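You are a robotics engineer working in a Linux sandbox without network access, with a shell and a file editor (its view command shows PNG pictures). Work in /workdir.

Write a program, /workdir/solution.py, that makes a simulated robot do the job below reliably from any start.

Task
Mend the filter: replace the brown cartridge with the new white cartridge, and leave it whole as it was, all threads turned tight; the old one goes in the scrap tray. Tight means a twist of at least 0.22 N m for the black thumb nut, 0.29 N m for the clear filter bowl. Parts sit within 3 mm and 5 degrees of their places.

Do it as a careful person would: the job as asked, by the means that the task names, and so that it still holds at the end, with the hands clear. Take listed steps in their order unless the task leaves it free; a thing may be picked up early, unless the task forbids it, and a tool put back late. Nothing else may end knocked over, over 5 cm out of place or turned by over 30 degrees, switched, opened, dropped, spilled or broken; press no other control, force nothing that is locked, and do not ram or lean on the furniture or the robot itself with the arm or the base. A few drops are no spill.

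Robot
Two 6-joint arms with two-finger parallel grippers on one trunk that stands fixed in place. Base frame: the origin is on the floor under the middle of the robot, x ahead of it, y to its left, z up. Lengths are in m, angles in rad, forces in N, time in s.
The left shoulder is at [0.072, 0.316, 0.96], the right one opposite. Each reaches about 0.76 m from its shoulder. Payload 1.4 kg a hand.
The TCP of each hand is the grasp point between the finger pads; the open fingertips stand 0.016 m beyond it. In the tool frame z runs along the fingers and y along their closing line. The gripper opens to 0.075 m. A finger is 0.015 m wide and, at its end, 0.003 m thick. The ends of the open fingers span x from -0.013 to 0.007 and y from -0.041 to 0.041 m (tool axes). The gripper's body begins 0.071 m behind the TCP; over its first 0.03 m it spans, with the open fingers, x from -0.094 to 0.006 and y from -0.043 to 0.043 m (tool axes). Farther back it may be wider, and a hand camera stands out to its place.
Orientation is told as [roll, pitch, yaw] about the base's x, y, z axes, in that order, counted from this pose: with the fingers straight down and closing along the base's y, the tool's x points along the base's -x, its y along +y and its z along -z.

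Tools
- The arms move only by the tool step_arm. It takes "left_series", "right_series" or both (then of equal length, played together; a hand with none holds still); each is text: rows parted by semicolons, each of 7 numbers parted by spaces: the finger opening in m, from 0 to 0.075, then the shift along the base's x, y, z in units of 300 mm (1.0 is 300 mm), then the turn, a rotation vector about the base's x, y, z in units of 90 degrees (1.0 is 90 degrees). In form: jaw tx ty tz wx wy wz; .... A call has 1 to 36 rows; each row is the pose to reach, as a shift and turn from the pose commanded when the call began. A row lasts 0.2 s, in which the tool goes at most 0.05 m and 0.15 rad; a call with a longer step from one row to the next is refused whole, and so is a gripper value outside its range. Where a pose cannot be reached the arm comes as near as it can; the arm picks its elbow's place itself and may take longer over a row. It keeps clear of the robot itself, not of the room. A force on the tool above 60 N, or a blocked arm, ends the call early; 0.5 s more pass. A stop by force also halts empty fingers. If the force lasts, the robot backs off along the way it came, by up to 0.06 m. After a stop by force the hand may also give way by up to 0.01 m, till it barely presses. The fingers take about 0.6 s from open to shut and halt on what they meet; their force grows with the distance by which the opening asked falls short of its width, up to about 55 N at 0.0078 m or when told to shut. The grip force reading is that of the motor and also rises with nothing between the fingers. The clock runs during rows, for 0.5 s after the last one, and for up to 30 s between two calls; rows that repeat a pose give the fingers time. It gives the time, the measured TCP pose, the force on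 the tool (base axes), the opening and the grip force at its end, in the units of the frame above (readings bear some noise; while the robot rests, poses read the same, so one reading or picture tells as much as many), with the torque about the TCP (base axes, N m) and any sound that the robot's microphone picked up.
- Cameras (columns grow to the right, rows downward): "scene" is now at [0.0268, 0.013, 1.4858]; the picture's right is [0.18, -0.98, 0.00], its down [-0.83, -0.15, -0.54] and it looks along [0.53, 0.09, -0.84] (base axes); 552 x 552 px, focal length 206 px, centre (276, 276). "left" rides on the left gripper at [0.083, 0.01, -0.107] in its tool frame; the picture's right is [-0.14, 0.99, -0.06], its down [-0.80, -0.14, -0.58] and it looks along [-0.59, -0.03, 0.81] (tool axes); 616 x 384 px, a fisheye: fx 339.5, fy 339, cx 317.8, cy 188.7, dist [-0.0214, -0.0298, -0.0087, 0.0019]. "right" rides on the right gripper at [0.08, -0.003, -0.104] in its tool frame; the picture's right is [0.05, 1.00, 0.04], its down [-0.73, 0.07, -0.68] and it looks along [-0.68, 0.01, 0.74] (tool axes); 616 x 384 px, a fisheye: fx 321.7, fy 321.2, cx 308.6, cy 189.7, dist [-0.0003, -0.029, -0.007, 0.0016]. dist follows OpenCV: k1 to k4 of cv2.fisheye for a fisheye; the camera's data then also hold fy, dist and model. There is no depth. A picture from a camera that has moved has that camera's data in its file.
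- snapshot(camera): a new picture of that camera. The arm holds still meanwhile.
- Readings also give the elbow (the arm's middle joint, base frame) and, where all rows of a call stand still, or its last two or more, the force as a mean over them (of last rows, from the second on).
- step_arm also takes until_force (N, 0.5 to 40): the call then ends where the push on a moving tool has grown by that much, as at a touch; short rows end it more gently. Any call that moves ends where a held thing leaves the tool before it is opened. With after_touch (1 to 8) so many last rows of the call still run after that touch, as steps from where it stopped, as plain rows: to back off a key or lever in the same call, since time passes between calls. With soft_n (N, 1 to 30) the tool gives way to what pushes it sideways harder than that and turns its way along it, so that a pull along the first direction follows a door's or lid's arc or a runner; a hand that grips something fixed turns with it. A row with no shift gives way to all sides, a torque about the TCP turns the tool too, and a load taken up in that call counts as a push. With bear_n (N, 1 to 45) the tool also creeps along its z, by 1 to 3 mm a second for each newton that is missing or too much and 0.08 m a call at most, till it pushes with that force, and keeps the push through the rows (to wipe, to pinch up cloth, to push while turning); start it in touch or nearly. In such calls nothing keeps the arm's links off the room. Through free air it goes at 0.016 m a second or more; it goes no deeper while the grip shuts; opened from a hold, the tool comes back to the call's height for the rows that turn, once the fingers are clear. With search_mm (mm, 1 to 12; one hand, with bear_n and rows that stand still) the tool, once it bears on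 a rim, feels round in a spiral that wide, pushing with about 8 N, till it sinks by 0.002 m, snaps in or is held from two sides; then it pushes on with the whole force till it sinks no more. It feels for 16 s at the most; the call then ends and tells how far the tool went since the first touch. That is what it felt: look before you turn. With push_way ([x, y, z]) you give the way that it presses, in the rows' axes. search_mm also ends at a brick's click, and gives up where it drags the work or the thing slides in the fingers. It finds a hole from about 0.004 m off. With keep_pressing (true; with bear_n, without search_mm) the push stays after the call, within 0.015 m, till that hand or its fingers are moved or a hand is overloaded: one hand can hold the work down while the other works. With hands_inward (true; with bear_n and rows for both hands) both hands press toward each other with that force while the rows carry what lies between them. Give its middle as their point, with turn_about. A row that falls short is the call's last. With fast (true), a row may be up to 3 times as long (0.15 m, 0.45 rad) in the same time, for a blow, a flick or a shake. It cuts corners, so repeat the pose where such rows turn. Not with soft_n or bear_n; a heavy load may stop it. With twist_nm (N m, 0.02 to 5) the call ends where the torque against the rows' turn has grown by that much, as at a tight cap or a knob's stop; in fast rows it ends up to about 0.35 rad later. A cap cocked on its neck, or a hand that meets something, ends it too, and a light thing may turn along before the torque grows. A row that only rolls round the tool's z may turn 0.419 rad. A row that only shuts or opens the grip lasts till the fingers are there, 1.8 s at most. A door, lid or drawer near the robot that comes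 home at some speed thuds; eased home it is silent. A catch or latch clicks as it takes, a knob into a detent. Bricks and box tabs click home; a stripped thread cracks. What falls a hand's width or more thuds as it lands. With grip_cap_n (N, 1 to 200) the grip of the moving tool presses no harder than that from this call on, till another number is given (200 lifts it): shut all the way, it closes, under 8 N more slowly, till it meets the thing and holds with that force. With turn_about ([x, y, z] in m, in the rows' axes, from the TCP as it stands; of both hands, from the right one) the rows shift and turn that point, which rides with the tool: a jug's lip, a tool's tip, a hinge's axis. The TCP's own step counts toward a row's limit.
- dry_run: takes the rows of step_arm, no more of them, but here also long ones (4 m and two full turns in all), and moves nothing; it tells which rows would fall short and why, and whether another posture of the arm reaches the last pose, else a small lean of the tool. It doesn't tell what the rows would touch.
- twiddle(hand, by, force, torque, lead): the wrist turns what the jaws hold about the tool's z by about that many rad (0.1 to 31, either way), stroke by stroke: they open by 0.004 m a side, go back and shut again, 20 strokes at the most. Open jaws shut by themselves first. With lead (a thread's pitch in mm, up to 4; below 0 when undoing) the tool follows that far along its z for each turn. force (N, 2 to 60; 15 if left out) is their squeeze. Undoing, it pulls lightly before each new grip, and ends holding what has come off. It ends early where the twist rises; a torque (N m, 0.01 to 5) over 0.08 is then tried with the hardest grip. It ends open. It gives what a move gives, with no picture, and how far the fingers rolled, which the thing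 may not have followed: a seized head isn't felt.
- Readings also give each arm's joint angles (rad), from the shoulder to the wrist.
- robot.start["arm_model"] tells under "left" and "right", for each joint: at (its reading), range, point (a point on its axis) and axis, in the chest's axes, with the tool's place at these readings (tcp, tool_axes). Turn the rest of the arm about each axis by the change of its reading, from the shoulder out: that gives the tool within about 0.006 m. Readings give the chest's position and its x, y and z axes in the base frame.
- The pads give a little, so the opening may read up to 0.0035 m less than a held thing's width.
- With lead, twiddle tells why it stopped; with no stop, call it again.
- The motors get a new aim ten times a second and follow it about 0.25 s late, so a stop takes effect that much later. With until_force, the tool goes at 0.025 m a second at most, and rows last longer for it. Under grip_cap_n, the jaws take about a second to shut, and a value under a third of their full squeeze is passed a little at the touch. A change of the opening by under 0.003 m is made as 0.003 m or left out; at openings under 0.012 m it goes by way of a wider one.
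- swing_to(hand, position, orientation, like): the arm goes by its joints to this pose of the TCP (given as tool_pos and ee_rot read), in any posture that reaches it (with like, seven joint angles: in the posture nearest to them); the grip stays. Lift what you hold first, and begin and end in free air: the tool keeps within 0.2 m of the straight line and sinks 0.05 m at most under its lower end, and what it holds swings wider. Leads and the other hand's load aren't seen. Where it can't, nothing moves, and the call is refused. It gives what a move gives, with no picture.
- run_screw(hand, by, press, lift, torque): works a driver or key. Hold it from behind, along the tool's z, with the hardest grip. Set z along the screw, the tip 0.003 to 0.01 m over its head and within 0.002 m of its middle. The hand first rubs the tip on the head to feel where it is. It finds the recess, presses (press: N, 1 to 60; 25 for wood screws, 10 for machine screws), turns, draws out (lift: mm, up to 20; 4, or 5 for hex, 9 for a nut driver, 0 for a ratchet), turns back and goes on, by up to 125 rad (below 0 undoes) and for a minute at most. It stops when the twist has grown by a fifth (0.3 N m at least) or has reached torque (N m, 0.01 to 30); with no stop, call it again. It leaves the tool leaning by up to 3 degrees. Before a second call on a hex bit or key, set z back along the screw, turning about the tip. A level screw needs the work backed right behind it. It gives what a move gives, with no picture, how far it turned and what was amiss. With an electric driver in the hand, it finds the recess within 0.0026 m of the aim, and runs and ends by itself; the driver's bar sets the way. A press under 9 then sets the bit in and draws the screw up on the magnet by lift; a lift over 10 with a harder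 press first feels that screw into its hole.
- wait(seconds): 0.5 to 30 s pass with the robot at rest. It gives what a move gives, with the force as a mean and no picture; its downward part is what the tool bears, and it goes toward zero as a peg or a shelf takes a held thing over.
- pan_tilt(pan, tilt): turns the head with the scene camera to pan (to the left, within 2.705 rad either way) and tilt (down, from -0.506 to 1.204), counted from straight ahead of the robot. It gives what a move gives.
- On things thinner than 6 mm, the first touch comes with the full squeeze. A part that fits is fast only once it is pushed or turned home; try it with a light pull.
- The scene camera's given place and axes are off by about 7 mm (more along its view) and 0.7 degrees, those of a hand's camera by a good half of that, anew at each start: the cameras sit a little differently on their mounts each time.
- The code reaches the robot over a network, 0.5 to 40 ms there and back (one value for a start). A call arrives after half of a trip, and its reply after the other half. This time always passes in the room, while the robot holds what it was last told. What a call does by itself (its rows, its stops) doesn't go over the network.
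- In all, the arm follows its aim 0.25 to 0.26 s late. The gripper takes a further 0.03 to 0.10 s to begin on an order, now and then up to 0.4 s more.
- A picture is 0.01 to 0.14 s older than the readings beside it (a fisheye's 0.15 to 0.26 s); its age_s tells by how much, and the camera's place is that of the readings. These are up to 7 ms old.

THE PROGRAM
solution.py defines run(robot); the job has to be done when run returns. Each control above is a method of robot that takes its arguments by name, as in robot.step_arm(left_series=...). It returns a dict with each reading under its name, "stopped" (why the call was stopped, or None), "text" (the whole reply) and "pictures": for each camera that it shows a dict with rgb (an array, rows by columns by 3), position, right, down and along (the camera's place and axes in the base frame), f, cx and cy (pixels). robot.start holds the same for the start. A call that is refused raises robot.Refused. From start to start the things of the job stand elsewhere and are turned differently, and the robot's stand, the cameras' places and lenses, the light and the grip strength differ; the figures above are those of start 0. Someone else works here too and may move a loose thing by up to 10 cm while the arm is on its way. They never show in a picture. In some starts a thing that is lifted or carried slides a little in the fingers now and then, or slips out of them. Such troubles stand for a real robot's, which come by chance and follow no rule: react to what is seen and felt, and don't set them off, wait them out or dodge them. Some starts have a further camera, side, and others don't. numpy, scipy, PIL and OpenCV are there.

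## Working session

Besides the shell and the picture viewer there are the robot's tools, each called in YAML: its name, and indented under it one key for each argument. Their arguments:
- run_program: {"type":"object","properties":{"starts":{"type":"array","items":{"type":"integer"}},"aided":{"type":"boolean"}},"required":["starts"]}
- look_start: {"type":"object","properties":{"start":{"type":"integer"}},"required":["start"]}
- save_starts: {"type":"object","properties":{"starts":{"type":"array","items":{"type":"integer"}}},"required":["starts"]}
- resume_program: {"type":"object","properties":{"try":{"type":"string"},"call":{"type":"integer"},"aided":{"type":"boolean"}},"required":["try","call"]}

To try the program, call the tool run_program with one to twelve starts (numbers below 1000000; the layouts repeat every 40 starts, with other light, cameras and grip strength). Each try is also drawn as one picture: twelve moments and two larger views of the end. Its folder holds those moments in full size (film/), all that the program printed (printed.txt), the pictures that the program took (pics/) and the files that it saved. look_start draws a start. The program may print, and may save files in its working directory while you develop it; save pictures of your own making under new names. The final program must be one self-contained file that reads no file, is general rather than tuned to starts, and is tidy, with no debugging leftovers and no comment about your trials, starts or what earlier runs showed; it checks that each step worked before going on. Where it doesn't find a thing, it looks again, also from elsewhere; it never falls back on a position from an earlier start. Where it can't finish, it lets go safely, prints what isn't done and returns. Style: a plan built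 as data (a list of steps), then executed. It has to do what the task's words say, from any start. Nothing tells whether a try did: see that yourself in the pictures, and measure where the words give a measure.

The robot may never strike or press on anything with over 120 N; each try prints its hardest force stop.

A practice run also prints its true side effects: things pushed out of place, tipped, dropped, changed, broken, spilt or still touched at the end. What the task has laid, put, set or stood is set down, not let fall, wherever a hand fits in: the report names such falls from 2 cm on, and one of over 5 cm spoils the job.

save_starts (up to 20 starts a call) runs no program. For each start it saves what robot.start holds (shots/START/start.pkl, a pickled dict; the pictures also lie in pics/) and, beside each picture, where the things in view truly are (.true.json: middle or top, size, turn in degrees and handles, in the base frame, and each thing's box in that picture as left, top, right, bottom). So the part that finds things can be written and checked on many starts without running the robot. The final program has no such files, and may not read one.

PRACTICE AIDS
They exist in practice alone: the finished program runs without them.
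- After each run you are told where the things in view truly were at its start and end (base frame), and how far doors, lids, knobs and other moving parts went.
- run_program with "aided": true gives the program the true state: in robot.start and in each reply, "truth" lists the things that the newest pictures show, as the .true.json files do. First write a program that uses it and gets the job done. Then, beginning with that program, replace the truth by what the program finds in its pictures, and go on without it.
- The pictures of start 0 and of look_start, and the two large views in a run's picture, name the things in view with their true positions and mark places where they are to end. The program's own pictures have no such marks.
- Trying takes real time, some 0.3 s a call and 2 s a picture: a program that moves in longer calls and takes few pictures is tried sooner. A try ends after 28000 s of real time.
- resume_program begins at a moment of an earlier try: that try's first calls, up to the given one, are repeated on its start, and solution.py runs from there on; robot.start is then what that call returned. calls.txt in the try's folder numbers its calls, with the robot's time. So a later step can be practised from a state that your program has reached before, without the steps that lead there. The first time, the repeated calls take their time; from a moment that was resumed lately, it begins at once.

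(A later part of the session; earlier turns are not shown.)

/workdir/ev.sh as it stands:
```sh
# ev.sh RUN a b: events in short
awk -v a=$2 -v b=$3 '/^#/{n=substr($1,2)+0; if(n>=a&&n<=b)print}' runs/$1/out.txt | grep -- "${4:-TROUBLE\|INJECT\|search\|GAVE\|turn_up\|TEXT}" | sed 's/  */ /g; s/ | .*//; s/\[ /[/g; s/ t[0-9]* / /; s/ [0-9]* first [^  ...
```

```bash
cd /workdir && cat src/h_plan.py src/j_carry.py
```

```text
# --------------------------------------------------------------------------
# Choosing grips and places
# --------------------------------------------------------------------------

# height: of the TCP over the part's foot; beyond: how far past the TCP the fingers hold it
Grip = namedtuple("Grip", "height width opening force beyond", defaults=(0.0,))
GRIPS = {
    "head": Grip(0.105, 0.0548, OPEN, 40),
    "bowl": Grip(0.078, 0.0548, 0.072, 35),
    "nut": Grip(0.02, 0.0266, 0.044, 35, 0.011),
    "old": Grip(0.048, 0.0378, 0.062, 20),
    "new": Grip(0.046, 0.0378, 0.062, 20),
}
# length: from tight to free; squeeze: of the fingers while the part only has to run; torque: to tighten it with
Thread = namedtuple("Thread", "pitch length squeeze torque")
THREADS = {"nut": Thread(0.00125, 0.0078, 20, 0.52), "bowl": Thread(0.003, 0.009, 12, 0.65)}
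GRIP_LINE = np.array([-0.003, 0.0, 0.0])  # the middle of the pads, from the TCP
SEATS = {"bowl": 0.0334, "nut": 0.1027, "old": 0.0446, "new": 0.0446}  # over the head's foot
PORT_OPENING = 0.036
FAR = 0.6  # from an arm's base; farther out, its hand has to be pitched too much for fine work
ROD_TIP = 0.1137
NUT_TOP = 0.118
STEEPEST = (-0.58, 0.8)  # how far a hand near the table can pitch either way
YAWS = np.linspace(-1.8, 1.8, 13)  # of a hand, from its arm's bearing


def grip_for(belief, name):
    """The whole filter is taken by its bowl, or by its nut while the bowl is off."""
    if name == "head" and belief.parents["bowl"] != "head":
        return GRIPS["nut"]._replace(height=SEATS["nut"] + GRIPS["nut"].height)
    return GRIPS[name]


def grip_pose(point, yaw, pitch=0.0):
    axes = pointing(yaw, pitch)
    return frame(axes, point - axes @ GRIP_LINE)


def backed(pose, distance):
    return shifted(pose, -distance * pose[:3, 2])


def hand_on(belief, name, pose, yaw, pitch=0.0):
    """The grip on a part that has a pose, with the fingertips clear of the table."""
    grip = grip_for(belief, name)
    point = apply(pose, UP * (grip.height - grip.beyond) * belief.size)
    point[2] = max(point[2], belief.table + 0.0185 + 0.005 * abs(pitch) - grip.beyond)
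    return backed(grip_pose(point, yaw, pitch), grip.beyond)


def lies(pose):
    return abs(pose[2, 2]) < 0.7


def resting(belief, name, rotation, spot):
    """The pose of a part that is turned any way and touches the ground under its middle."""
    rise, radius = abs(rotation[2, 2]), max(solid.radius for solid in SHAPES[name])
    height = length(name) / 2 * rise + radius * norm(rotation[:2, 2])
    return frame(rotation, spot + (UP * height - rotation[:, 2] * length(name) / 2) * belief.size)


def stretch(arm, points):
    return norm(points[..., :2] - arm.chain.base[:2])


def bearing(arm, point):
    return heading(point[:2] - arm.chain.base[:2])


def slant_side(rig, head):
    """The side of the ports on which the right arm stands: 1 for their right, -1 for their left."""
    return np.sign(wrapped(bearing(rig.right, head[:3, 3]) - heading(head[:3, 0])))


def port_pose(rig, head):
    """The grip on the port along the head's x, leaning away so that the other hand can turn above it."""
    port = head[:3, 0]
    slant = turn(port * np.radians(30) * slant_side(rig, head)) @ UP
    axes = np.array([-port, np.cross(slant, port), -slant]).T @ turn([0, np.radians(20), 0])
    return frame(axes, apply(head, np.array([0.06, 0, 0.0165]) * rig.belief.size) - axes @ [-0.002, 0, 0.009])


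def sweep(rig, head):
    """The yaws between which the left hand can turn over the head while the right one holds it."""
    middle = wrapped(heading(head[:3, 0]) + 1.78 * slant_side(rig, head))
    return middle - 0.9, min(middle + 0.9, bearing(rig.left, head[:3, 3]) + 1.8)


def easiest(choices, strain, what, drawback):
    """The choice with the least of both drawback and strain; the latter takes long to reckon."""
    drawbacks = [drawback(choice) for choice in choices] if callable(drawback) else drawback
    least, best = 3.0, None
    for index in np.argsort(drawbacks, kind="stable"):
        if drawbacks[index] < least and (cost := np.hypot(drawbacks[index], strain(choices[index]))) < least:
            least, best = cost, choices[index]
    if best is None:
        raise Trouble(f"there is no room for {what}")
    return best


def short_of(wanted, values):
    return np.maximum(0.0, 1 - values / wanted)


def free_spots(rig, arm, margin):
    """Places on the bare table that a hand may reach from above."""
    spots = GRID[::3, ::3].reshape(-1, 2)
    spots = spots[(rig.bench.bare(spots) > margin) & (np.abs(stretch(arm, spots) - 0.37) < 0.14)]
    return np.c_[spots, np.full(len(spots), rig.belief.table)]


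def holder_points(rig, head):
    """Points along the right arm when it holds the head."""
    tips, camera, wrist = apply(port_pose(rig, head), [[0, 0, 0], rig.belief.mounts["right"][:3, 3], WRIST])
    return [tips, camera, *np.linspace(wrist, rig.right.chain.base, 7)]


def parking_drawbacks(rig, spots, head, others):
    """How ill some places suit a loose part: it is to stand near the head, but clear of it and of other points."""
    def distance(points):
        return norm(spots[:, None, :2] - np.array(points)[:, :2]).min(1)

    ports = apply(head, np.linspace([-0.05, 0, 0], [0.05, 0, 0], 5))
    return norm(np.stack([1.5 * short_of(0.15, look_up(rig.bench.from_edges, spots)),
                          1.5 * short_of(0.07, rig.bench.bare(spots)),
                          4 * short_of(0.1, look_up(rig.bench.from_walls, spots)),
                          3 * short_of(0.12, distance([head[:3, 3], *others])),
                          25 * short_of(0.072, distance([*ports, *others])),
                          np.maximum(0, stretch(rig.left, spots) - 0.48) / 0.04,
                          1.2 * np.maximum(0, unit(head[:3, 3] - spots) @ level(bearing(rig.right, head[:3, 3]))),
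                          3 * norm(spots - head[:3, 3])], -1))


def choose_station(rig):
    """Where and how to stand the head so that both hands can work on it, with room for its parts beside it."""
    left, right = (Obstacles(rig, arm, [rig.other(arm), *SHAPES]) for arm in (rig.left, rig.right))
    bench, now, spots = rig.bench, rig.belief.point("head"), free_spots(rig, rig.left, 0.045)

    def drawback(head):
        spot, holder = head[:3, 3], holder_points(rig, head)
        for_nut = spots[parking_drawbacks(rig, spots, head, holder).argmin()]
        return norm(np.r_[2 * short_of(0.11, look_up(bench.from_edges, spot)),
                          short_of(0.1, bench.bare(spot)),
                          4 * short_of(0.05, bench.bare(apply(head, [[-0.06, 0, 0], [0.06, 0, 0]])).min()),
                          3 * short_of(1.8, np.ptp(sweep(rig, head))),
                          max(0, stretch(rig.right, spot) - 0.6) / 0.1,
                          1.5 * max(0, parking_drawbacks(rig, spots, head, [*holder, for_nut]).min() - 0.6),
                          2 * norm(spot - now)])

    def strain(head):
        spot, hold, (first, last) = head[:3, 3], port_pose(rig, head), sweep(rig, head)
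        turning = [grip_pose(spot + UP * 0.135, yaw) for yaw in np.linspace(first, last - 0.2, 5)]
        return np.hypot(right.strain([hold, backed(hold, 0.06)], PORT_OPENING),
                        left.strain(turning + [grip_pose(spot + UP * 0.21, last - 0.2)], OPEN))

    heads = [frame(turn(UP * (bearing(rig.right, spot) + lag)), spot)
             for spot in spots[stretch(rig.right, spots) < 0.71] for lag in (-2.05, -1.8, 1.8, 2.05)]
    return easiest(heads, strain, "working on the filter", drawback)


def parking_spots(rig, arm, name):
    """Places for a loose part, and their drawbacks; the bowl leaves the best one to the nut."""
    belief = rig.belief
    head, spots = belief.pose("head"), free_spots(rig, arm, 0.04)
    others = [belief.middle(other) for other, parent in belief.parents.items() if parent == "table" and other != name]
    if name in THREADS:
        others += holder_points(rig, head)
    if name == "bowl" and belief.parents["nut"] == "head":
        others.append(choose_parking(rig, arm, "nut"))
    return spots, parking_drawbacks(rig, spots, head, others)


def choose_parking(rig, arm, name):
    belief, obstacles = rig.belief, Obstacles(rig, arm, [name])
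    spots, drawbacks = parking_spots(rig, arm, name)

    def strain(spot):
        hands = [hand_on(belief, name, frame(EYE, spot), bearing(arm, spot) + yaw) for yaw in YAWS[2::4]]
        return min(obstacles.strain([hand, backed(hand, 0.06)], GRIPS[name].opening) for hand in hands)

    return easiest(spots, strain, f"setting the {TITLES[name]} down", drawbacks)


def turnings(arm, pose):
    """The hand's yaws, each with a first and a last pitch, that give a fallen part a quarter turn towards upright."""
    if lies(pose):
        return [(heading(pose[:3, 2]), *STEEPEST), (heading(-pose[:3, 2]), *STEEPEST[::-1])]
    return [(bearing(arm, pose[:3, 3]) + yaw, *pitches) for yaw in YAWS[::2] for pitches in (STEEPEST, STEEPEST[::-1])]


def turning_strain(obstacles, name, pose, turning):
    hand = hand_on(obstacles.arm.belief, name, pose, *turning[:2])
    return obstacles.strain([hand, backed(hand, 0.05)], GRIPS[name].opening)


def choose_bed(rig, arm, name, rotation):
    """A pose in which to lay a held part that is tipped to a rotation, with room to go on turning it from there."""
    obstacles = Obstacles(rig, arm, [name])
    spots, drawbacks = (values[::3] for values in parking_spots(rig, arm, name))
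    rotations = [turn(UP * angle) @ rotation for angle in np.arange(16) * np.pi / 8]

    def strain(bed):
        hand = carrying(arm, name, bed)
        laying = obstacles.strain([hand, backed(hand, 0.05), shifted(hand, UP * 0.025)], GRIPS[name].opening)
        if bed[2, 2] > UPRIGHT or laying == np.inf:
            return laying
        return np.hypot(laying, 2 * min(turning_strain(obstacles, name, bed, way) for way in turnings(arm, bed)))

    beds = [resting(rig.belief, name, each, spot) for spot in spots for each in rotations]
    return easiest(beds, strain, f"laying the {TITLES[name]} down", np.repeat(0.7 * drawbacks, len(rotations)))


def over_head(belief, name, foot):
    return name != "head" and norm((foot - belief.point("head"))[:2]) < 0.02


def lift_needed(rig, name, foot):
    """How far a part with its foot at a point has to rise before it can go sideways."""
    if over_head(rig.belief, name, foot):
        return rig.belief.point("head", NUT_TOP if name == "bowl" else ROD_TIP)[2] + 0.012 - foot[2]
    return TRAY_RIM + 0.014 if look_up(rig.bench.from_tray, foot) < 0.02 else 0.018


def fit_for_work(name, pitch):
    """Whether a part can be fitted on the head by a hand that is pitched so against it."""
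    return -0.12 < pitch < (0.12 if name in THREADS else 1.1)


def choose_grip(rig, arm, name, goal):
    """The yaw and pitch at which to take a part so that it can be brought to a goal as well."""
    belief, grip = rig.belief, grip_for(rig.belief, name)
    ends = [belief.pose(name), goal]

    @lru_cache(None)
    def strain_at(end, yaw, pitch):
        foot = ends[end][:3, 3]
        whole = "head" if over_head(belief, name, foot) else name
        hand = hand_on(belief, name, ends[end], bearing(arm, foot) + yaw, pitch)
        poses = [hand, backed(hand, 0.05), shifted(hand, UP * lift_needed(rig, name, foot))]
        return Obstacles(rig, arm, [name, whole, *belief.borne_by(whole)]).strain(poses, grip.opening)

    def strain(choice):
        yaw, pitch = choice
        start, end = (heading(pose[:3, 0]) - bearing(arm, pose[:3, 3]) for pose in ends)
        later = [yaw + wrapped(end - start)] if name == "head" else YAWS
        return np.hypot(strain_at(0, yaw, pitch), min(2.0, *(strain_at(1, each, pitch) for each in later)))

    choices = [(yaw, pitch) for yaw in YAWS for pitch in 0.15 * np.arange(-3, 7)]
    drawbacks = [1.5 * max(pitch, 0) + 0.9 * (not fit_for_work(name, pitch)) for _, pitch in choices]
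    yaw, pitch = easiest(choices, strain, f"taking the {TITLES[name]}", drawbacks)
    return bearing(arm, belief.point(name)) + yaw, pitch


def carrying(arm, name, pose, yaw=None):
    """The tool pose that brings a held part to a pose, or to the same turned so that the hand has a yaw."""
    tool = pose @ inverse(arm.belief.pose(name)) @ arm.pose
    return tool if yaw is None else spun(tool, pose[:3, 3], yaw - yaw_of(tool))


def choose_yaw(rig, arm, name, goal):
    """The hand's yaw for bringing a held part to a goal; only for the head is it not free."""
    belief, foot = rig.belief, goal[:3, 3]
    if name == "head":
        return None
    obstacles = Obstacles(rig, arm, ["head", *belief.borne_by("head")] if over_head(belief, name, foot) else [])

    def strain(yaw):
        hand = carrying(arm, name, goal, yaw)
        return obstacles.strain([shifted(hand, UP * (lift_needed(rig, name, foot) + 0.01)), backed(hand, 0.05)],
                                GRIPS[name].opening)

    yaws = bearing(arm, foot) + YAWS
    return easiest(yaws, strain, f"placing the {TITLES[name]}", 0.1 * np.abs(yaws - yaw_of(arm.pose)))


# --------------------------------------------------------------------------
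# Picking up and setting down
# --------------------------------------------------------------------------

FILTER_WEIGHT = 7.0


def holds(arm, name):
    width = grip_for(arm.belief, name).width * arm.belief.size
    return abs(arm.gap - width) < 0.004 and arm.jaw < arm.gap - 0.0005


def holds_port(rig):
    return rig.right.jaw == 0 and not rig.right.part and 0.02 < rig.right.gap / rig.belief.size < 0.028


def close_on(rig, arm, name):
    belief = rig.belief
    if name == "head" and not belief.has_home:
        belief.mark_home()
    rig.set_jaw(arm, 0.0, GRIPS[name].force)
    if not holds(arm, name):
        rig.lost.add(name)
        raise Trouble(f"the {TITLES[name]} is not between the fingers")
    belief.hang(name, arm.side)
    belief.loosen(name, GRIPPED)
    arm.burden = PULL * FILTER_WEIGHT * (name == "head")


def note_standing(belief, name, floor):
    belief.hang(name, "table")
    belief.reset(name, [floor, 0, 0], [0.002 * (name != "head"), 0, 0], [2, 3, 4])
    belief.loosen(name, NUDGED)


def check_grip(rig, arm, name, *others):
    """See how a part sits in the fingers by now, and make up for how far it has sunk."""
    belief, before = rig.belief, rig.belief.point(name)
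    if not holds(arm, name):
        raise Trouble(f"the {TITLES[name]} has slipped out")
    belief.loosen(name, SLID / 10)
    check(rig, arm, name, *others)
    foot = belief.point(name)
    sunk, floor = before[2] - foot[2], rig.bench.floor(foot)
    if sunk > 0.018 and foot[2] < belief.table + floor + 0.005:
        note_standing(belief, name, floor)
        raise Trouble(f"the {TITLES[name]} has slid down through the fingers")
    if sunk > 0.006:
        rig.reach(arm, shifted(arm.pose, UP * sunk), stride=0.012)


def straddle(rig, arm, name, yaw, pitch=0.0):
    """Bring the open fingers around a part."""
    belief = rig.belief
    whole = "head" if belief.parents[name] == "head" else name
    look = check if belief.upright(name) else missing  # a fallen part may show only its end

    def seen_grip():
        look(rig, arm, whole)
        hand = hand_on(belief, name, belief.pose(name), yaw, pitch)
        if norm(offset(planned, hand)[:3]) > 0.015:
            rig.lost.add(whole)
            raise Trouble(f"the {TITLES[whole]} has moved")
        return hand

    planned = hand_on(belief, name, belief.pose(name), yaw, pitch)
    arm.jaw = max(arm.jaw, GRIPS[name].opening)
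    travel(rig, arm, backed(planned, 0.05))
    hand, arm.jaw = seen_grip(), GRIPS[name].opening
    if norm(offset(planned, hand)[:3]) > 0.004:
        rig.reach(arm, backed(hand, 0.045))
        hand = seen_grip()
    rig.reach(arm, hand, 0.002, 0.015)
    hand = seen_grip()
    if norm(offset(arm.pose, hand)[:3]) > 0.002:
        rig.reach(arm, hand, 0.0015)


def lift(rig, arm, name):
    belief, foot = rig.belief, rig.belief.point(name)
    pose, height = arm.pose, lift_needed(rig, name, foot)
    if over_head(belief, name, foot):
        pose = carrying(arm, name, frame(EYE, [*belief.point("head")[:2], foot[2]]), yaw_of(pose))
    if height > 0.003:
        rig.reach(arm, shifted(pose, UP * height), 0.0025, 0.012)


def take(rig, arm, name, goal):
    """Have a part in the hand and free of what it sat on, in a grip that will do at the goal."""
    if arm.part != name:
        straddle(rig, arm, name, *choose_grip(rig, arm, name, goal))
        close_on(rig, arm, name)
    lift(rig, arm, name)
    check_grip(rig, arm, name)


def bring_over(rig, arm, name, goal, spare=0.0):
    """Carry a part to where it can be lowered to its goal, and tell the hand's yaw."""
    yaw, height = choose_yaw(rig, arm, name, goal), lift_needed(rig, name, goal[:3, 3]) + spare
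    travel(rig, arm, carrying(arm, name, shifted(goal, UP * height), yaw))
    return yaw


def lower(rig, arm, name, goal, yaw):
    """Lower a part towards its goal till something bears it, and tell how far over the goal that is."""
    while arm.burden.any():
        arm.burden = np.maximum(arm.burden - 3 * PULL, 0)
        rig.glide(arm, carrying(arm, name, goal, yaw), 0.004)
    for depth in (0.005, 0.01, 0.015, 0.02, 0.025):
        rig.glide(arm, carrying(arm, name, shifted(goal, -UP * depth), yaw), 0.006, rest=2)
        height = rig.belief.point(name)[2] - goal[2, 3]
        if height + depth > 0.003:
            return height
    raise Trouble(f"nothing bears the {TITLES[name]}")


def release(rig, arm, opening):
    """Open the fingers and draw them back from whatever is between them."""
    arm.burden = NO_LOAD
    rig.relax(arm)
    spheres = placed_spheres(inverse(arm.pose), np.vstack([part_spheres(rig.belief, name) for name in SHAPES]))
    depths = [0.7 * radius - z for x, y, z, radius in spheres if abs(x + 0.02) < 0.04 and abs(y) < 0.03 and z > -0.06]
    clear = backed(arm.pose, 0.03 + max([0.02, *depths]))
    rig.set_jaw(arm, opening)
    rig.glide(arm, clear, 0.015, rest=3)


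def set_down(rig, arm, name, goal, yaw):
    """Stand a part that hovers over its goal on it."""
    belief = rig.belief
    check_grip(rig, arm, name)
    rig.reach(arm, carrying(arm, name, shifted(goal, UP * 0.008), yaw), stride=0.015)
    if lower(rig, arm, name, goal, yaw) > 0.007:
        belief.loosen(name, 2 * SLID)
        check(rig, arm, name)
    if belief.point(name)[2] - goal[2, 3] > 0.007:
        rig.bench.bar(goal[:3, 3])
        raise Trouble(f"something lies where the {TITLES[name]} is to stand")
    note_standing(belief, name, goal[2, 3] - belief.table)
    release(rig, arm, GRIPS[name].opening)
    check(rig, arm, name)


def shift_part(rig, arm, name, goal):
    take(rig, arm, name, goal)
    goal = shifted(goal, UP * (rig.belief.table - goal[2, 3]))
    set_down(rig, arm, name, goal, bring_over(rig, arm, name, goal))


def take_for_fitting(rig, arm, name, goal):
    """Take a part that is to go on the head; if it sits ill in the hand, set it down and take it anew."""
    take(rig, arm, name, goal)
    slid = norm(rig.belief.point(name, GRIPS[name].height) - apply(arm.pose, GRIP_LINE))
    if slid > 0.2 * GRIPS[name].width or not fit_for_work(name, rig.belief.get(name)[4]):
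        shift_part(rig, arm, name, frame(EYE, choose_parking(rig, arm, name)))
        take(rig, arm, name, goal)


def lose(rig, name):
    """Note that a part has left the hand, and is to be sought under it."""
    belief = rig.belief
    belief.put(name, "table", [*belief.middle(name)[:2], 0, 0, 0, heading(belief.pose(name)[:3, 0])], ROUGHLY)
    rig.lost.add(name)


def lay_down(rig, arm, tip=0.0):
    """Lay what a hand holds on the bare table by feel, pitched by an angle about the fingers' closing line."""
    belief, name = rig.belief, arm.part
    lift(rig, arm, name)
    rotation = turn(-tip * arm.pose[:3, 1]) @ belief.pose(name)[:3, :3]
    if name == "head":
        bed = resting(belief, name, rotation, rig.station[:3, 3])
    else:
        bed = choose_bed(rig, arm, name, rotation)
    travel(rig, arm, carrying(arm, name, shifted(bed, UP * 0.025)))
    lower(rig, arm, name, bed, None)
    lose(rig, name)
    release(rig, arm, GRIPS[name].opening)


def turn_up(rig, arm, name, reluctance):
    """Give a fallen part a quarter turn towards upright, or else, reluctantly, bring it to where that can be done."""
    pose, obstacles = rig.belief.pose(name), Obstacles(rig, arm, [name])
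    ways = turnings(arm, pose)
    ways += [(yaw, pitch, pitch) for yaw, _, _ in ways for pitch in (0.0, 0.4)]
    yaw, first, last = easiest(ways, lambda way: turning_strain(obstacles, name, pose, way),
                               f"standing the {TITLES[name]} up", lambda way: reluctance * (way[1] == way[2]))
    straddle(rig, arm, name, yaw, first)
    close_on(rig, arm, name)
    lay_down(rig, arm, last - first)


def let_go_of_head(rig):
    if holds_port(rig):
        release(rig, rig.right, PORT_OPENING)
        rig.belief.loosen("head", NUDGED)
        check(rig, rig.right, "head")
        rig.glide(rig.right, backed(rig.right.pose, 0.03))


def recover(rig, arm, name):
    """Find a part if it is lost, and stand it up if it has fallen over; the other arm makes room for that."""
    belief = rig.belief
    if name != "head" and (name in rig.lost or not belief.upright(name)):
        let_go_of_head(rig)
        park(rig, rig.other(arm))
    for count in range(6):
        if arm.part == name and (name in rig.lost or not belief.upright(name)):
            lay_down(rig, arm)
        if name in rig.lost:
            find(rig, arm, name)
        if belief.upright(name):
            return
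        turn_up(rig, arm, name, 1.0 + 0.3 * count)
    raise Trouble(f"the {TITLES[name]} does not stay upright")


def on_head(belief, height):
    return frame(EYE, belief.point("head", height))


def centre_over_head(rig, arm, name, height, yaw, within):
    """Hold a part at a height on the head's axis, as both hands' cameras see it."""
    belief = rig.belief
    for slack in (0.0003, 0.0006, 0.0009, 0.0011, 0.0013):
        rig.reach(arm, carrying(arm, name, on_head(belief, height), yaw), within, 0.012)
        check_from_both_sides(rig, arm, name, "head")
        if norm((belief.point(name) - belief.point("head"))[:2]) < within + slack:
            return
    raise Trouble(f"the {TITLES[name]} does not come over the middle of the head")
```

```bash
cd /workdir && cat src/i_look.py src/l_steps.py src/m_run.py src/z_run.py
```

```text
# --------------------------------------------------------------------------
# Looking
# --------------------------------------------------------------------------

SURE, FOUND, PLAUSIBLE = 0.55, 0.42, 0.35  # the share of a part's edges that a picture has to bear out

# Spreads of a part's pose: shift, lean and yaw.
ROUGHLY = np.array([0.02, 0.02, 0.0, 0.0, 0.0, 0.15])
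NUDGED = np.array([0.003, 0.003, 0.0, 0.0, 0.0, 0.03])
RAISED = np.array([0.0, 0.0, 0.002, 0.0, 0.0, 0.0])
LEANING = np.array([0.0, 0.0, 0.004, 0.15, 0.15, 0.0])
GRIPPED = np.array([0.001, 0.002, 0.001, 0.01, 0.01, 0.03])
SLID = np.array([0.003, 0.001, 0.005, 0.01, 0.06, 0.06])

# Views of a part: the hand's yaw from its arm's bearing, its pitch and its distance.
SEARCH_VIEWS = [(0.0, 0.3, 0.19), (0.8, 0.3, 0.24), (-0.8, 0.3, 0.24)]
STUDY_VIEWS = [(0.8, 0.2, 0.15), (-0.8, 0.2, 0.15), (0.0, 0.7, 0.13)]
CLOSE_VIEW, TRAY_VIEW, ROD_VIEW = (0.4, 0.55, 0.11), (0.0, 0.4, 0.21), (-0.3, 0.7, 0.17)
OVERVIEWS = [(0.0, 1.05), (0.25, 0.95), (-0.25, 0.95), (0.0, 1.2)]  # the scene camera's pan and tilt


def take_picture(rig, arm):
    belief = rig.belief
    picture = Picture(rig.robot.snapshot(camera=arm.side)["pictures"][arm.side])
    arm.pictures += 1
    if arm.pictures <= 2:
        belief.adopt(fit_outline(belief, picture, arm.side, []))
    picture.pose = belief.camera(arm.side)
    picture.covered |= hand_mask(picture, inverse(belief.mount(arm.side)), arm.gap, 3)
    cover(picture, bulk(rig.other(arm)))
    return picture


def take_overview(rig):
    pan, tilt = OVERVIEWS[rig.overviews % len(OVERVIEWS)]
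    rig.overviews += 1
    rig.call("pan_tilt", pan=pan, tilt=tilt)
    rig.call("wait", seconds=0.5)
    picture = Picture(rig.robot.snapshot(camera="scene")["pictures"]["scene"])
    cover(picture, np.vstack([bulk(rig.left), bulk(rig.right)]))
    return picture


def recognise(belief, picture, side, name):
    """Fit a part with all that it bears; where it is not as expected, allow that it has strayed."""
    names, parent = [name, *belief.borne_by(name)], belief.parents[name]
    fit = fit_outline(belief, picture, side, names)
    for sunk in np.arange(0, 0.04, 0.012) if parent == side else [0.0]:
        if fit.score >= SURE:
            break
        doubting = deepcopy(belief)
        doubting.mean[belief.slots[name][:3]] -= sunk * belief.pose(side)[2, :3]
        doubting.loosen(name, {"table": 4 * NUDGED, "head": RAISED, side: SLID}.get(parent, 0.0))
        for each in belief.chains:
            doubting.loosen((each, "play"), ARM_ERRORS["play"][1])
        strayed = fit_outline(doubting, picture, side, names)
        fit = strayed if merit(strayed) > merit(fit) + 0.07 else fit
    if fit.score > PLAUSIBLE:
        belief.adopt(fit)
    return fit.score > PLAUSIBLE


def missing(rig, arm, *names):
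    """Take a picture and tell which of these parts it does not show about where they should be."""
    picture = take_picture(rig, arm)
    return [name for name in names if not recognise(rig.belief, picture, arm.side, name)]


def check(rig, arm, *names):
    absent = missing(rig, arm, *names)
    if absent:
        rig.lost.update(absent)
        raise Trouble(f"the {TITLES[absent[0]]} is not where it should be")


def check_from_both_sides(rig, arm, *names):
    """The other hand's view adds depth, but may well be barred."""
    check(rig, arm, *names)
    missing(rig, rig.other(arm), *names)


def face(rig, arm, point, view):
    """Bring a hand's camera to a view of a point, or as near to that view as there is room for."""
    obstacles = Obstacles(rig, arm)
    arm.jaw = arm.jaw if arm.part else OPEN

    def pose(change):
        yaw, pitch, distance = np.add(view, np.multiply(change, [1, 1, 0.06]))
        axes = pointing(bearing(arm, point) + yaw, pitch)
        return frame(axes, point - axes @ [0.035 - 0.44 * distance, 0, distance])  # just past the fingertips

    changes = [(more_yaw, more_pitch, farther) for more_yaw in YAWS for more_pitch in np.arange(-0.6, 0.7, 0.15)
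               for farther in (0, 1, 2)]
    change = easiest(changes, lambda each: 2 * obstacles.strain([pose(each)], arm.spread), "looking", norm)
    travel(rig, arm, pose(change))


def locate_tray(rig, arm):
    for _ in range(3):
        face(rig, arm, np.r_[rig.bench.tray, rig.belief.table], TRAY_VIEW)
        if rig.bench.follow_tray(take_picture(rig, arm), rig.belief.table):
            return
    raise Trouble("the views of the scrap tray do not agree")


def likely_places(rig, picture, name):
    """Where a picture has a part's colours, away from the parts that are accounted for."""
    belief, picture = rig.belief, deepcopy(picture)
    for other in set(SHAPES) - {name, *belief.borne_by(name)}:
        cover(picture, part_spheres(belief, other))
    likely = (distance_to(rig.bench.top) < 0.03) & (rig.bench.from_leaflet > 0)
    finder, height = {"head": (filter_places, 0.0), "nut": (nut_places, 0.01),
                      "bowl": (cap_places, 0.025)}.get(name, (cap_places, 0.045))
    return finder(picture, belief.table + height, likely)


def guesses(rig, picture, name):
    """The parents, poses and spreads that a lost part may have."""
    belief, last = rig.belief, rig.belief.middle(name)[:2]
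    places = [last] + [place for place in likely_places(rig, picture, name) if norm(place - last) > 0.03]
    if name == "head":
        for place in places + [last + 0.07 * level(angle)[:2] for angle in np.arange(6) * np.pi / 3]:
            yield "table", [*place, 0, 0, 0, belief.get(name)[5]], ROUGHLY
        yield "table", [*last, 0.005, 0, 0, belief.get(name)[5]], ROUGHLY + LEANING
        return
    if norm(last - belief.point("head")[:2]) < 0.05:
        height = SEATS[name] + (THREADS[name].length if name in THREADS else 0.0)
        yield "head", [0, 0, height, 0, 0, 0], NUDGED / 3 + RAISED
    leans = [np.zeros(2)] + [np.pi / 2 * level(angle)[:2] for angle in np.arange(0, 6.2, np.pi / 6)] + [[np.pi, 0]]
    for lean in leans if name in THREADS else leans[:7]:  # a cartridge's two ends are alike
        for place in places:
            pose = resting(belief, name, turn([*lean, 0]), np.r_[place, rig.bench.floor(place)])
            yield "table", [*pose[:3, 3], *lean, 0], ROUGHLY + (LEANING if lies(pose) else RAISED)


def with_ports(belief, picture, side):
    """The best fit of the whole filter over all the ways that its ports may point."""
    def turned(angle):
        trial = deepcopy(belief)
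        trial.reset("head", belief.get("head")[5] + angle, 0.1, [5])
        return trial

    def score(trial):
        outline = Outline(trial, picture, side, ["ports"], trial.mean)
        return outline.refine(trial, trial.mean, (3, 2, 1.5, 1)).score if outline.worth.sum() > 10 else 0.0

    best = max(map(turned, np.radians(np.arange(-90, 90, 10))), key=score)
    return fit_outline(best, picture, side, ["head", *belief.borne_by("head")])


def has_room(bench, belief, name):
    others = set(SHAPES) - {name, *belief.borne_by(name)}
    gaps = [gap_between(part_spheres(belief, name), part_spheres(belief, other)) for other in others]
    return min(gaps, default=0) > -0.02 and look_up(bench.from_walls, belief.middle(name)) > 0


def glassiness(belief, picture, side):
    """How much greyer the table looks through the bowl's glass than beside it."""
    pose = inverse(belief.camera(side)) @ belief.pose("bowl")
    axis = apply(pose, np.outer(np.linspace(0.03, 0.085, 12), UP))
    aside = unit(np.cross(axis[-1] - axis[0], axis))
    inner, outer = (np.vstack([axis + aside * radius, axis - aside * radius]) for radius in (0.021, 0.035))
    clear = cast({"bowl": pose}, unit(inner))[1] == NOTHING
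    inner, outer = picture.pixels(inner[None]), picture.pixels(outer[None])
    clear = clear & picture.shows(outer) & (sample(picture.covered, inner) + sample(picture.covered, outer) == 0)
    return np.mean(clear * np.clip((sample(picture.tone, inner) - sample(picture.tone, outer)) @ BLUENESS, -0.15, 0.15))


def with_glass(belief, picture, side):
    """The fit of a lying bowl with its glass on the likelier end of its collar."""
    flipped, (_, _, height, *lean, yaw) = deepcopy(belief), belief.get("bowl")
    flipped.put("bowl", "table", [*belief.point("bowl", SHAPES["bowl"][0].high)[:2], height, *np.negative(lean), yaw],
                NUDGED + LEANING / 3)
    return fit_outline(max(belief, flipped, key=lambda each: glassiness(each, picture, side)), picture, side, ["bowl"])


def search(rig, arm, name):
    """Take a picture, believe the guess about a part that it bears out best, and tell whether one will do."""
    belief, picture, side = rig.belief, take_picture(rig, arm), arm.side
    picture.covered = cv2.dilate(picture.covered, np.ones((7, 7)))
    names = [name, *(each for each in belief.borne_by(name) if each != "ports")]
    best, to_beat = None, FOUND
    for parent, six, spread in guesses(rig, picture, name):
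        trial = deepcopy(belief)
        trial.put(name, parent, six, spread)
        fit = fit_outline(trial, picture, side, names, tries=2)
        trial.adopt(fit)
        if merit(fit) > to_beat and (parent == "head" or has_room(rig.bench, trial, name)):
            best, to_beat = trial, merit(fit) + 0.02
            if name == "head" and merit(fit) > SURE:
                break
    if best:
        belief.adopt(best)
        belief.parents[name] = best.parents[name]
        if name == "head":
            belief.adopt(with_ports(belief, picture, side))
        if name == "bowl" and lies(belief.pose(name)):
            belief.adopt(with_glass(belief, picture, side))
    return best is not None


def haunts(rig, arm, name):
    """Points and views for seeking a part: where it was, then wherever the scene camera hints at it."""
    last = rig.belief.middle(name)
    for view in SEARCH_VIEWS:
        yield last, view
    park(rig, arm)
    for place in likely_places(rig, take_overview(rig), name):
        yield np.r_[place, last[2]], SEARCH_VIEWS[0]


def find(rig, arm, name):
    """Seek a part till two views agree on where it is."""
    for point, view in haunts(rig, arm, name):
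        face(rig, arm, point, view)
        if search(rig, arm, name):
            found = rig.belief.middle(name)
            if name != "head":
                face(rig, arm, found, CLOSE_VIEW)
            if name == "head" or search(rig, arm, name) and norm(rig.belief.middle(name) - found) < 0.03:
                rig.lost.discard(name)
                return
    raise Trouble(f"the {TITLES[name]} is not to be found")


def study(rig, arm):
    """See the filter from several sides, which shows how the arm's readings are off."""
    if "head" in rig.lost:
        find(rig, arm, "head")
    for view in STUDY_VIEWS:
        face(rig, arm, rig.belief.middle("head"), view)
        check(rig, arm, "head")


# --------------------------------------------------------------------------
# The steps of the job
# --------------------------------------------------------------------------

def survey(rig):
    belief = rig.belief
    for arm in (rig.left, rig.right):
        rig.play(arm, np.linspace(arm.joints, PARKED, 15)[1:])
    picture = take_overview(rig)
    rig.bench = Bench(picture, belief.table)
    caps = cap_places(picture, belief.table + 0.067, rig.bench.from_mat < 0.1)
    if not caps:
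        raise Trouble("the white cartridge is not to be seen")
    belief.put("new", "table", [*caps[0], MAT_TOP, 0, 0, 0], ROUGHLY)
    belief.put("head", "table", [*rig.bench.filter_places[0], 0, 0, 0, 0], ROUGHLY)
    belief.put("old", "head", [0, 0, SEATS["old"], 0, 0, 0], NUDGED / 6)
    for name in THREADS:
        belief.put(name, "head", [0, 0, SEATS[name] + 0.0005, 0, 0, 0], RAISED / 2)


def look_closer(rig):
    study(rig, rig.left)
    locate_tray(rig, rig.left)


def stands_at(belief, goal, shift, angle):
    way = offset(belief.pose("head"), goal)
    return belief.parents["head"] == "table" and norm(way[:2]) < shift and norm(way[3:]) < angle


def move_filter(rig, goal):
    if not stands_at(rig.belief, goal, 0.005, 0.05):
        shift_part(rig, rig.left, "head", goal)
    if not stands_at(rig.belief, goal, 0.012, 0.1):
        raise Trouble("the filter has come down beside its place")


def bring_filter(rig):
    arm = rig.left
    if rig.station is None or rig.bench.bare(rig.station[:3, 3]) < 0.03:
        rig.station = choose_station(rig)
        if arm.part:
            lay_down(rig, arm)
    recover(rig, arm, "head")
    if not arm.part:
        rig.belief.name_ports(heading(rig.station[:3, 0]))
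    move_filter(rig, rig.station)
    study(rig, arm)


def return_filter(rig):
    recover(rig, rig.left, "head")
    move_filter(rig, rig.belief.home if rig.belief.has_home else rig.station)


def before_port(rig, distance):
    return backed(port_pose(rig, rig.belief.pose("head")), distance)


def grip_port(rig):
    belief, arm = rig.belief, rig.right
    arm.jaw = PORT_OPENING
    rig.reach(arm, before_port(rig, 0.03), 0.003, 0.015)
    check(rig, arm, "head")
    rig.reach(arm, before_port(rig, 0.025), 0.0015)
    for outward in (0.0, 0.003, 0.006):  # a fingertip may catch the port's hexagon
        rig.glide(arm, shifted(before_port(rig, 0.0), outward * belief.pose("head")[:3, 0]), 0.006, rest=3)
        rig.set_jaw(arm, 0.0)
        rig.relax(arm)
        if not holds_port(rig):
            rig.set_jaw(arm, PORT_OPENING)
        belief.loosen("head", NUDGED)
        check(rig, arm, "head")
        if holds_port(rig):
            return
    rig.lost.add("head")
    raise Trouble("the port is not between the fingers")


def hold_head(rig):
    belief, arm = rig.belief, rig.right
    if holds_port(rig):
        way = offset(arm.pose, before_port(rig, 0.0))
        if norm(way[:3]) < 0.008 and norm(way[3:]) < 0.17:
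            return
        let_go_of_head(rig)
    if belief.parents["nut"] == "head" and not stands_at(belief, rig.station, 0.03, 0.3):
        clear_hands(rig)
        bring_filter(rig)
    if not rig.left.part:
        park(rig, rig.left)
    if arm.pictures < 4 or "head" in rig.lost:
        study(rig, arm)
    travel(rig, arm, before_port(rig, 0.08))
    check(rig, arm, "head")
    if norm(offset(arm.pose, before_port(rig, 0.08))[:3]) > 0.025:
        raise Trouble("the filter has moved")
    grip_port(rig)


def clear_hands(rig):
    let_go_of_head(rig)
    for arm in (rig.left, rig.right):
        if arm.part:
            lay_down(rig, arm)
        park(rig, arm)


def take_off(rig, name):
    belief, arm = rig.belief, rig.left
    recover(rig, arm, "head")
    recover(rig, arm, name)
    if belief.parents[name] == "head":
        hold_head(rig)
        unscrew(rig, name)
    spot = choose_parking(rig, arm, name)
    if arm.part or norm(belief.point(name) - spot) > 0.025:
        shift_part(rig, arm, name, frame(EYE, spot))


def in_tray(rig):
    return rig.belief.parents["old"] == "table" and look_up(rig.bench.from_tray, rig.belief.middle("old")) < -0.015


def scrap_cartridge(rig):
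    belief, arm = rig.belief, rig.left
    recover(rig, arm, "head")
    locate_tray(rig, arm)
    if "old" in rig.lost and not arm.part:
        find(rig, arm, "old")
    if not in_tray(rig):
        recover(rig, arm, "old")
        goal = frame(EYE, [*rig.bench.tray, belief.table + TRAY_FLOOR])
        take(rig, arm, "old", goal)
        set_down(rig, arm, "old", goal, bring_over(rig, arm, "old", goal))
        locate_tray(rig, arm)
    if not in_tray(rig):
        raise Trouble("the brown cartridge is not in the scrap tray")


def feel_down_rod(rig, arm, height, yaw):
    """Let the white cartridge down to a height, trying a little to each side where it sticks."""
    belief = rig.belief
    for count in range(9):
        aside = 0.001 * np.sqrt(3 * count) * level(2.4 * count)
        if count:
            over = on_head(belief, height_over_head(belief, "new") + 0.006)
            rig.glide(arm, carrying(arm, "new", shifted(over, aside), yaw), 0.005)
        rig.glide(arm, carrying(arm, "new", shifted(on_head(belief, height), aside), yaw), 0.005, rest=2)
        if height_over_head(belief, "new") < height + 0.004:
            return
    raise Trouble("the white cartridge sticks on the rod")


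def fitting_arm(rig):
    """An arm that reaches the white cartridge and the head; the other one passes the cartridge on if need be."""
    belief = rig.belief
    arm = min(rig.left, rig.right, key=lambda each: (not each.part, stretch(each, belief.point("new"))))
    park(rig, rig.other(arm))
    recover(rig, arm, "new")
    if stretch(arm, belief.point("head")) > FAR:
        if arm.part or stretch(rig.other(arm), belief.point("new")) > FAR:
            shift_part(rig, arm, "new", frame(EYE, choose_parking(rig, arm, "new")))
        park(rig, arm)
        arm = rig.other(arm)
    return arm


def fit_cartridge(rig):
    belief, arm = rig.belief, fitting_arm(rig)
    recover(rig, arm, "head")
    if belief.parents["new"] != "head":
        goal = on_head(belief, SEATS["new"])
        take_for_fitting(rig, arm, "new", goal)
        yaw = bring_over(rig, arm, "new", goal, 0.005)
        face(rig, rig.other(arm), belief.point("head", 0.1), ROD_VIEW)
        check_grip(rig, arm, "new")
        check(rig, rig.other(arm), "head")
        centre_over_head(rig, arm, "new", ROD_TIP + 0.008, yaw, 0.0018)
        for height in (ROD_TIP - 0.009, ROD_TIP - 0.022, SEATS["new"] + 0.006):
            feel_down_rod(rig, arm, height, yaw)
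        lower(rig, arm, "new", on_head(belief, SEATS["new"]), yaw)
        belief.put("new", "head", [0, 0, SEATS["new"], 0, 0, 0], NUDGED / 3)
        belief.loosen("head", NUDGED / 3)
        release(rig, arm, GRIPS["new"].opening)
    check_from_both_sides(rig, arm, "head", "new")


def screw_on(rig, name):
    belief, arm = rig.belief, rig.left
    recover(rig, arm, "head")
    recover(rig, arm, name)
    hold_head(rig)
    if belief.parents[name] == "head":
        straddle(rig, arm, name, free_sweep(rig)[1])
    else:
        start_thread(rig, name)
    run_down(rig, name)
    if not looks_seated(rig, name):
        unscrew(rig, name)
        raise Trouble(f"the {TITLES[name]} has not run down its thread")
    tighten(rig, name)
    release(rig, arm, GRIPS[name].opening)
    if not looks_seated(rig, name):
        raise Trouble(f"the {TITLES[name]} stands off its seat")


Step = namedtuple("Step", "title action arguments", defaults=((),))

HANDS_AWAY = Step("take the hands away", clear_hands)
PLAN = [
    Step("look over the table", survey),
    Step("take a closer look at the filter and the scrap tray", look_closer),
    Step("stand the filter where both hands reach it", bring_filter),
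    Step("hold the filter's head", hold_head),
    Step("unscrew the bowl and set it aside", take_off, ("bowl",)),
    Step("unscrew the thumb nut and set it aside", take_off, ("nut",)),
    Step("let go of the head", clear_hands),
    Step("put the brown cartridge in the scrap tray", scrap_cartridge),
    Step("put the white cartridge on the rod", fit_cartridge),
    Step("hold the head again", hold_head),
    Step("screw the thumb nut on tight", screw_on, ("nut",)),
    Step("screw the bowl on tight", screw_on, ("bowl",)),
    Step("let go of the mended filter", clear_hands),
    Step("stand the filter back in its place", return_filter),
    HANDS_AWAY,
]


# --------------------------------------------------------------------------
# Carrying out the plan
# --------------------------------------------------------------------------

TRIES = 6


def take_stock(rig):
    """After a trouble: see what the hands still hold, and get them clear of the work."""
    rig.call("wait", seconds=1.0)
    name = rig.left.part
    if name in THREADS and holds(rig.left, name) and may_have_caught(rig.belief, name):
        comes_off(rig, name)
    for arm in (rig.left, rig.right):
        name = arm.part
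        if name and holds(arm, name):
            lift(rig, arm, name)
            rig.belief.loosen(name, 2 * SLID)
            rig.lost = rig.lost - {name} | set(missing(rig, arm, name))
        elif name:
            lose(rig, name)
            release(rig, arm, GRIPS[name].opening)
        elif not is_parked(arm) and not (arm is rig.right and holds_port(rig)):
            release(rig, arm, max(arm.gap + 0.012, PORT_OPENING))


def attempt(rig, step):
    """Every step picks up from wherever a trouble has left it."""
    rig.left.shunned, rig.right.shunned = [], []
    for count in range(TRIES):
        try:
            if count:
                take_stock(rig)
            step.action(rig, *step.arguments)
            return True
        except (Trouble, ValueError, IndexError, cv2.error) as trouble:
            print(f"Trying to {step.title}: {trouble}")
            for arm in (rig.left, rig.right):
                arm.shunned.append(arm.joints)
    return False


def give_up(rig, undone):
    attempt(rig, HANDS_AWAY)
    print("Not done:", "; ".join(step.title for step in undone if step is not HANDS_AWAY) or HANDS_AWAY.title)


def run(robot):
    rig = Rig(robot)
    for index, step in enumerate(PLAN):
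        if not attempt(rig, step):
            give_up(rig, PLAN[index:])
            return
    print("The filter is mended.")
```

```bash
cd /workdir && ./ev.sh 039_start11 150 215; echo; ./ev.sh 039_start31 84 120; cat runs/039_start11/printed.txt; ls runs/039_start11 | head -80 | tr '\n' ' '
```

```text
#151 INJECT old [0.4369 0.1694 0.8505]
#153 ('injected: the held thing left the tool') <lambda><bring_over<scrap_cartridge
#161 search l old True 0.75/122 [0.437 0.146 0.02 1.561 -0.129 -0. ] || old [0.431, 0.129, 0.756] y178 t90
#163 search l old True 0.75/145 [0.436 0.146 0.019 1.577 -0.088 -0. ] || old [0.431, 0.129, 0.756] y178 t90
#183 ("something is in the left hand's way") reach<lift<lay_down<turn_up<<lambda><recover<scrap_cartridge
#193 ('the scrap tray is not to be seen') scrap_tray<follow_tray<locate_tray<scrap_cartridge
#199 ('there is no room for looking') easiest<face<locate_tray<scrap_cartridge
#202 ('there is no room for looking') easiest<face<locate_tray<scrap_cartridge
#205 ('there is no room for looking') easiest<face<locate_tray<scrap_cartridge
#205 GAVE UP

#85 INJECT bowl [0.362 0.0766 0.8632]
#86 TEXT None ['heard: thud']
#87 ('injected: the held thing left the tool') <lambda><bring_over<shift_part<take_off
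#99 search l bowl True 0.66/113 [0.326 0.072 0.026 -0.597 -1.452 0. ] || bowl [0.286, 0.093, 0.768] y-110 t90
#101 search l bowl True 0.65/141 [0.326 0.072 0.027 -0.601 -1.456 -0. ] || bowl [0.286, 0.093, 0.768] y-110 t90
#101 ('there is no room for standing the bowl up') easiest<turn_up<recover<take_off
#105 ('there is no room for standing the bowl up') easiest<turn_up<recover<take_off
#109 ('there is no room for standing the bowl up') easiest<turn_up<recover<take_off
#113 ('there is no room for standing the bowl up') easiest<turn_up<recover<take_off
#117 ('there is no room for standing the bowl up') easiest<turn_up<recover<take_off
#117 GAVE UP
calls.txt film film.png fit0007.jpg fit0009.jpg fit0011.jpg fit0013.jpg fit0017.jpg fit0019.jpg fit0025.jpg fit0027.jpg fit0034.jpg fit0036.jpg fit0038.jpg fit0040.jpg fit0043.jpg fit0045.jpg fit0047.jpg fit0049.jpg fit0051.jpg fit0057.jpg fit0059.jpg fit0061.jpg fit0063.jpg fit0068.jpg fit0073.jpg fit0081.jpg fit0084.jpg fit0090.jpg fit0092.jpg fit0094.jpg fit0097.jpg fit0102.jpg fit0107.jpg fit0112.jpg fit0117.jpg fit0125.jpg fit0128.jpg fit0134.jpg fit0138.jpg fit0145.jpg fit0147.jpg fit0150.jpg fit0161.jpg fit0163.jpg fit0165.jpg fit0172.jpg fit0189.jpg fit0199.jpg fit0202.jpg fit0205.jpg log.pkl out.txt pics printed.txt s0.pkl s1.pkl s2.pkl s3.pkl s4.pkl s5.pkl s6.pkl s7.pkl solution.py x153.pkl x183.pkl x193.pkl x199.pkl x202.pkl x205.pkl 
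```

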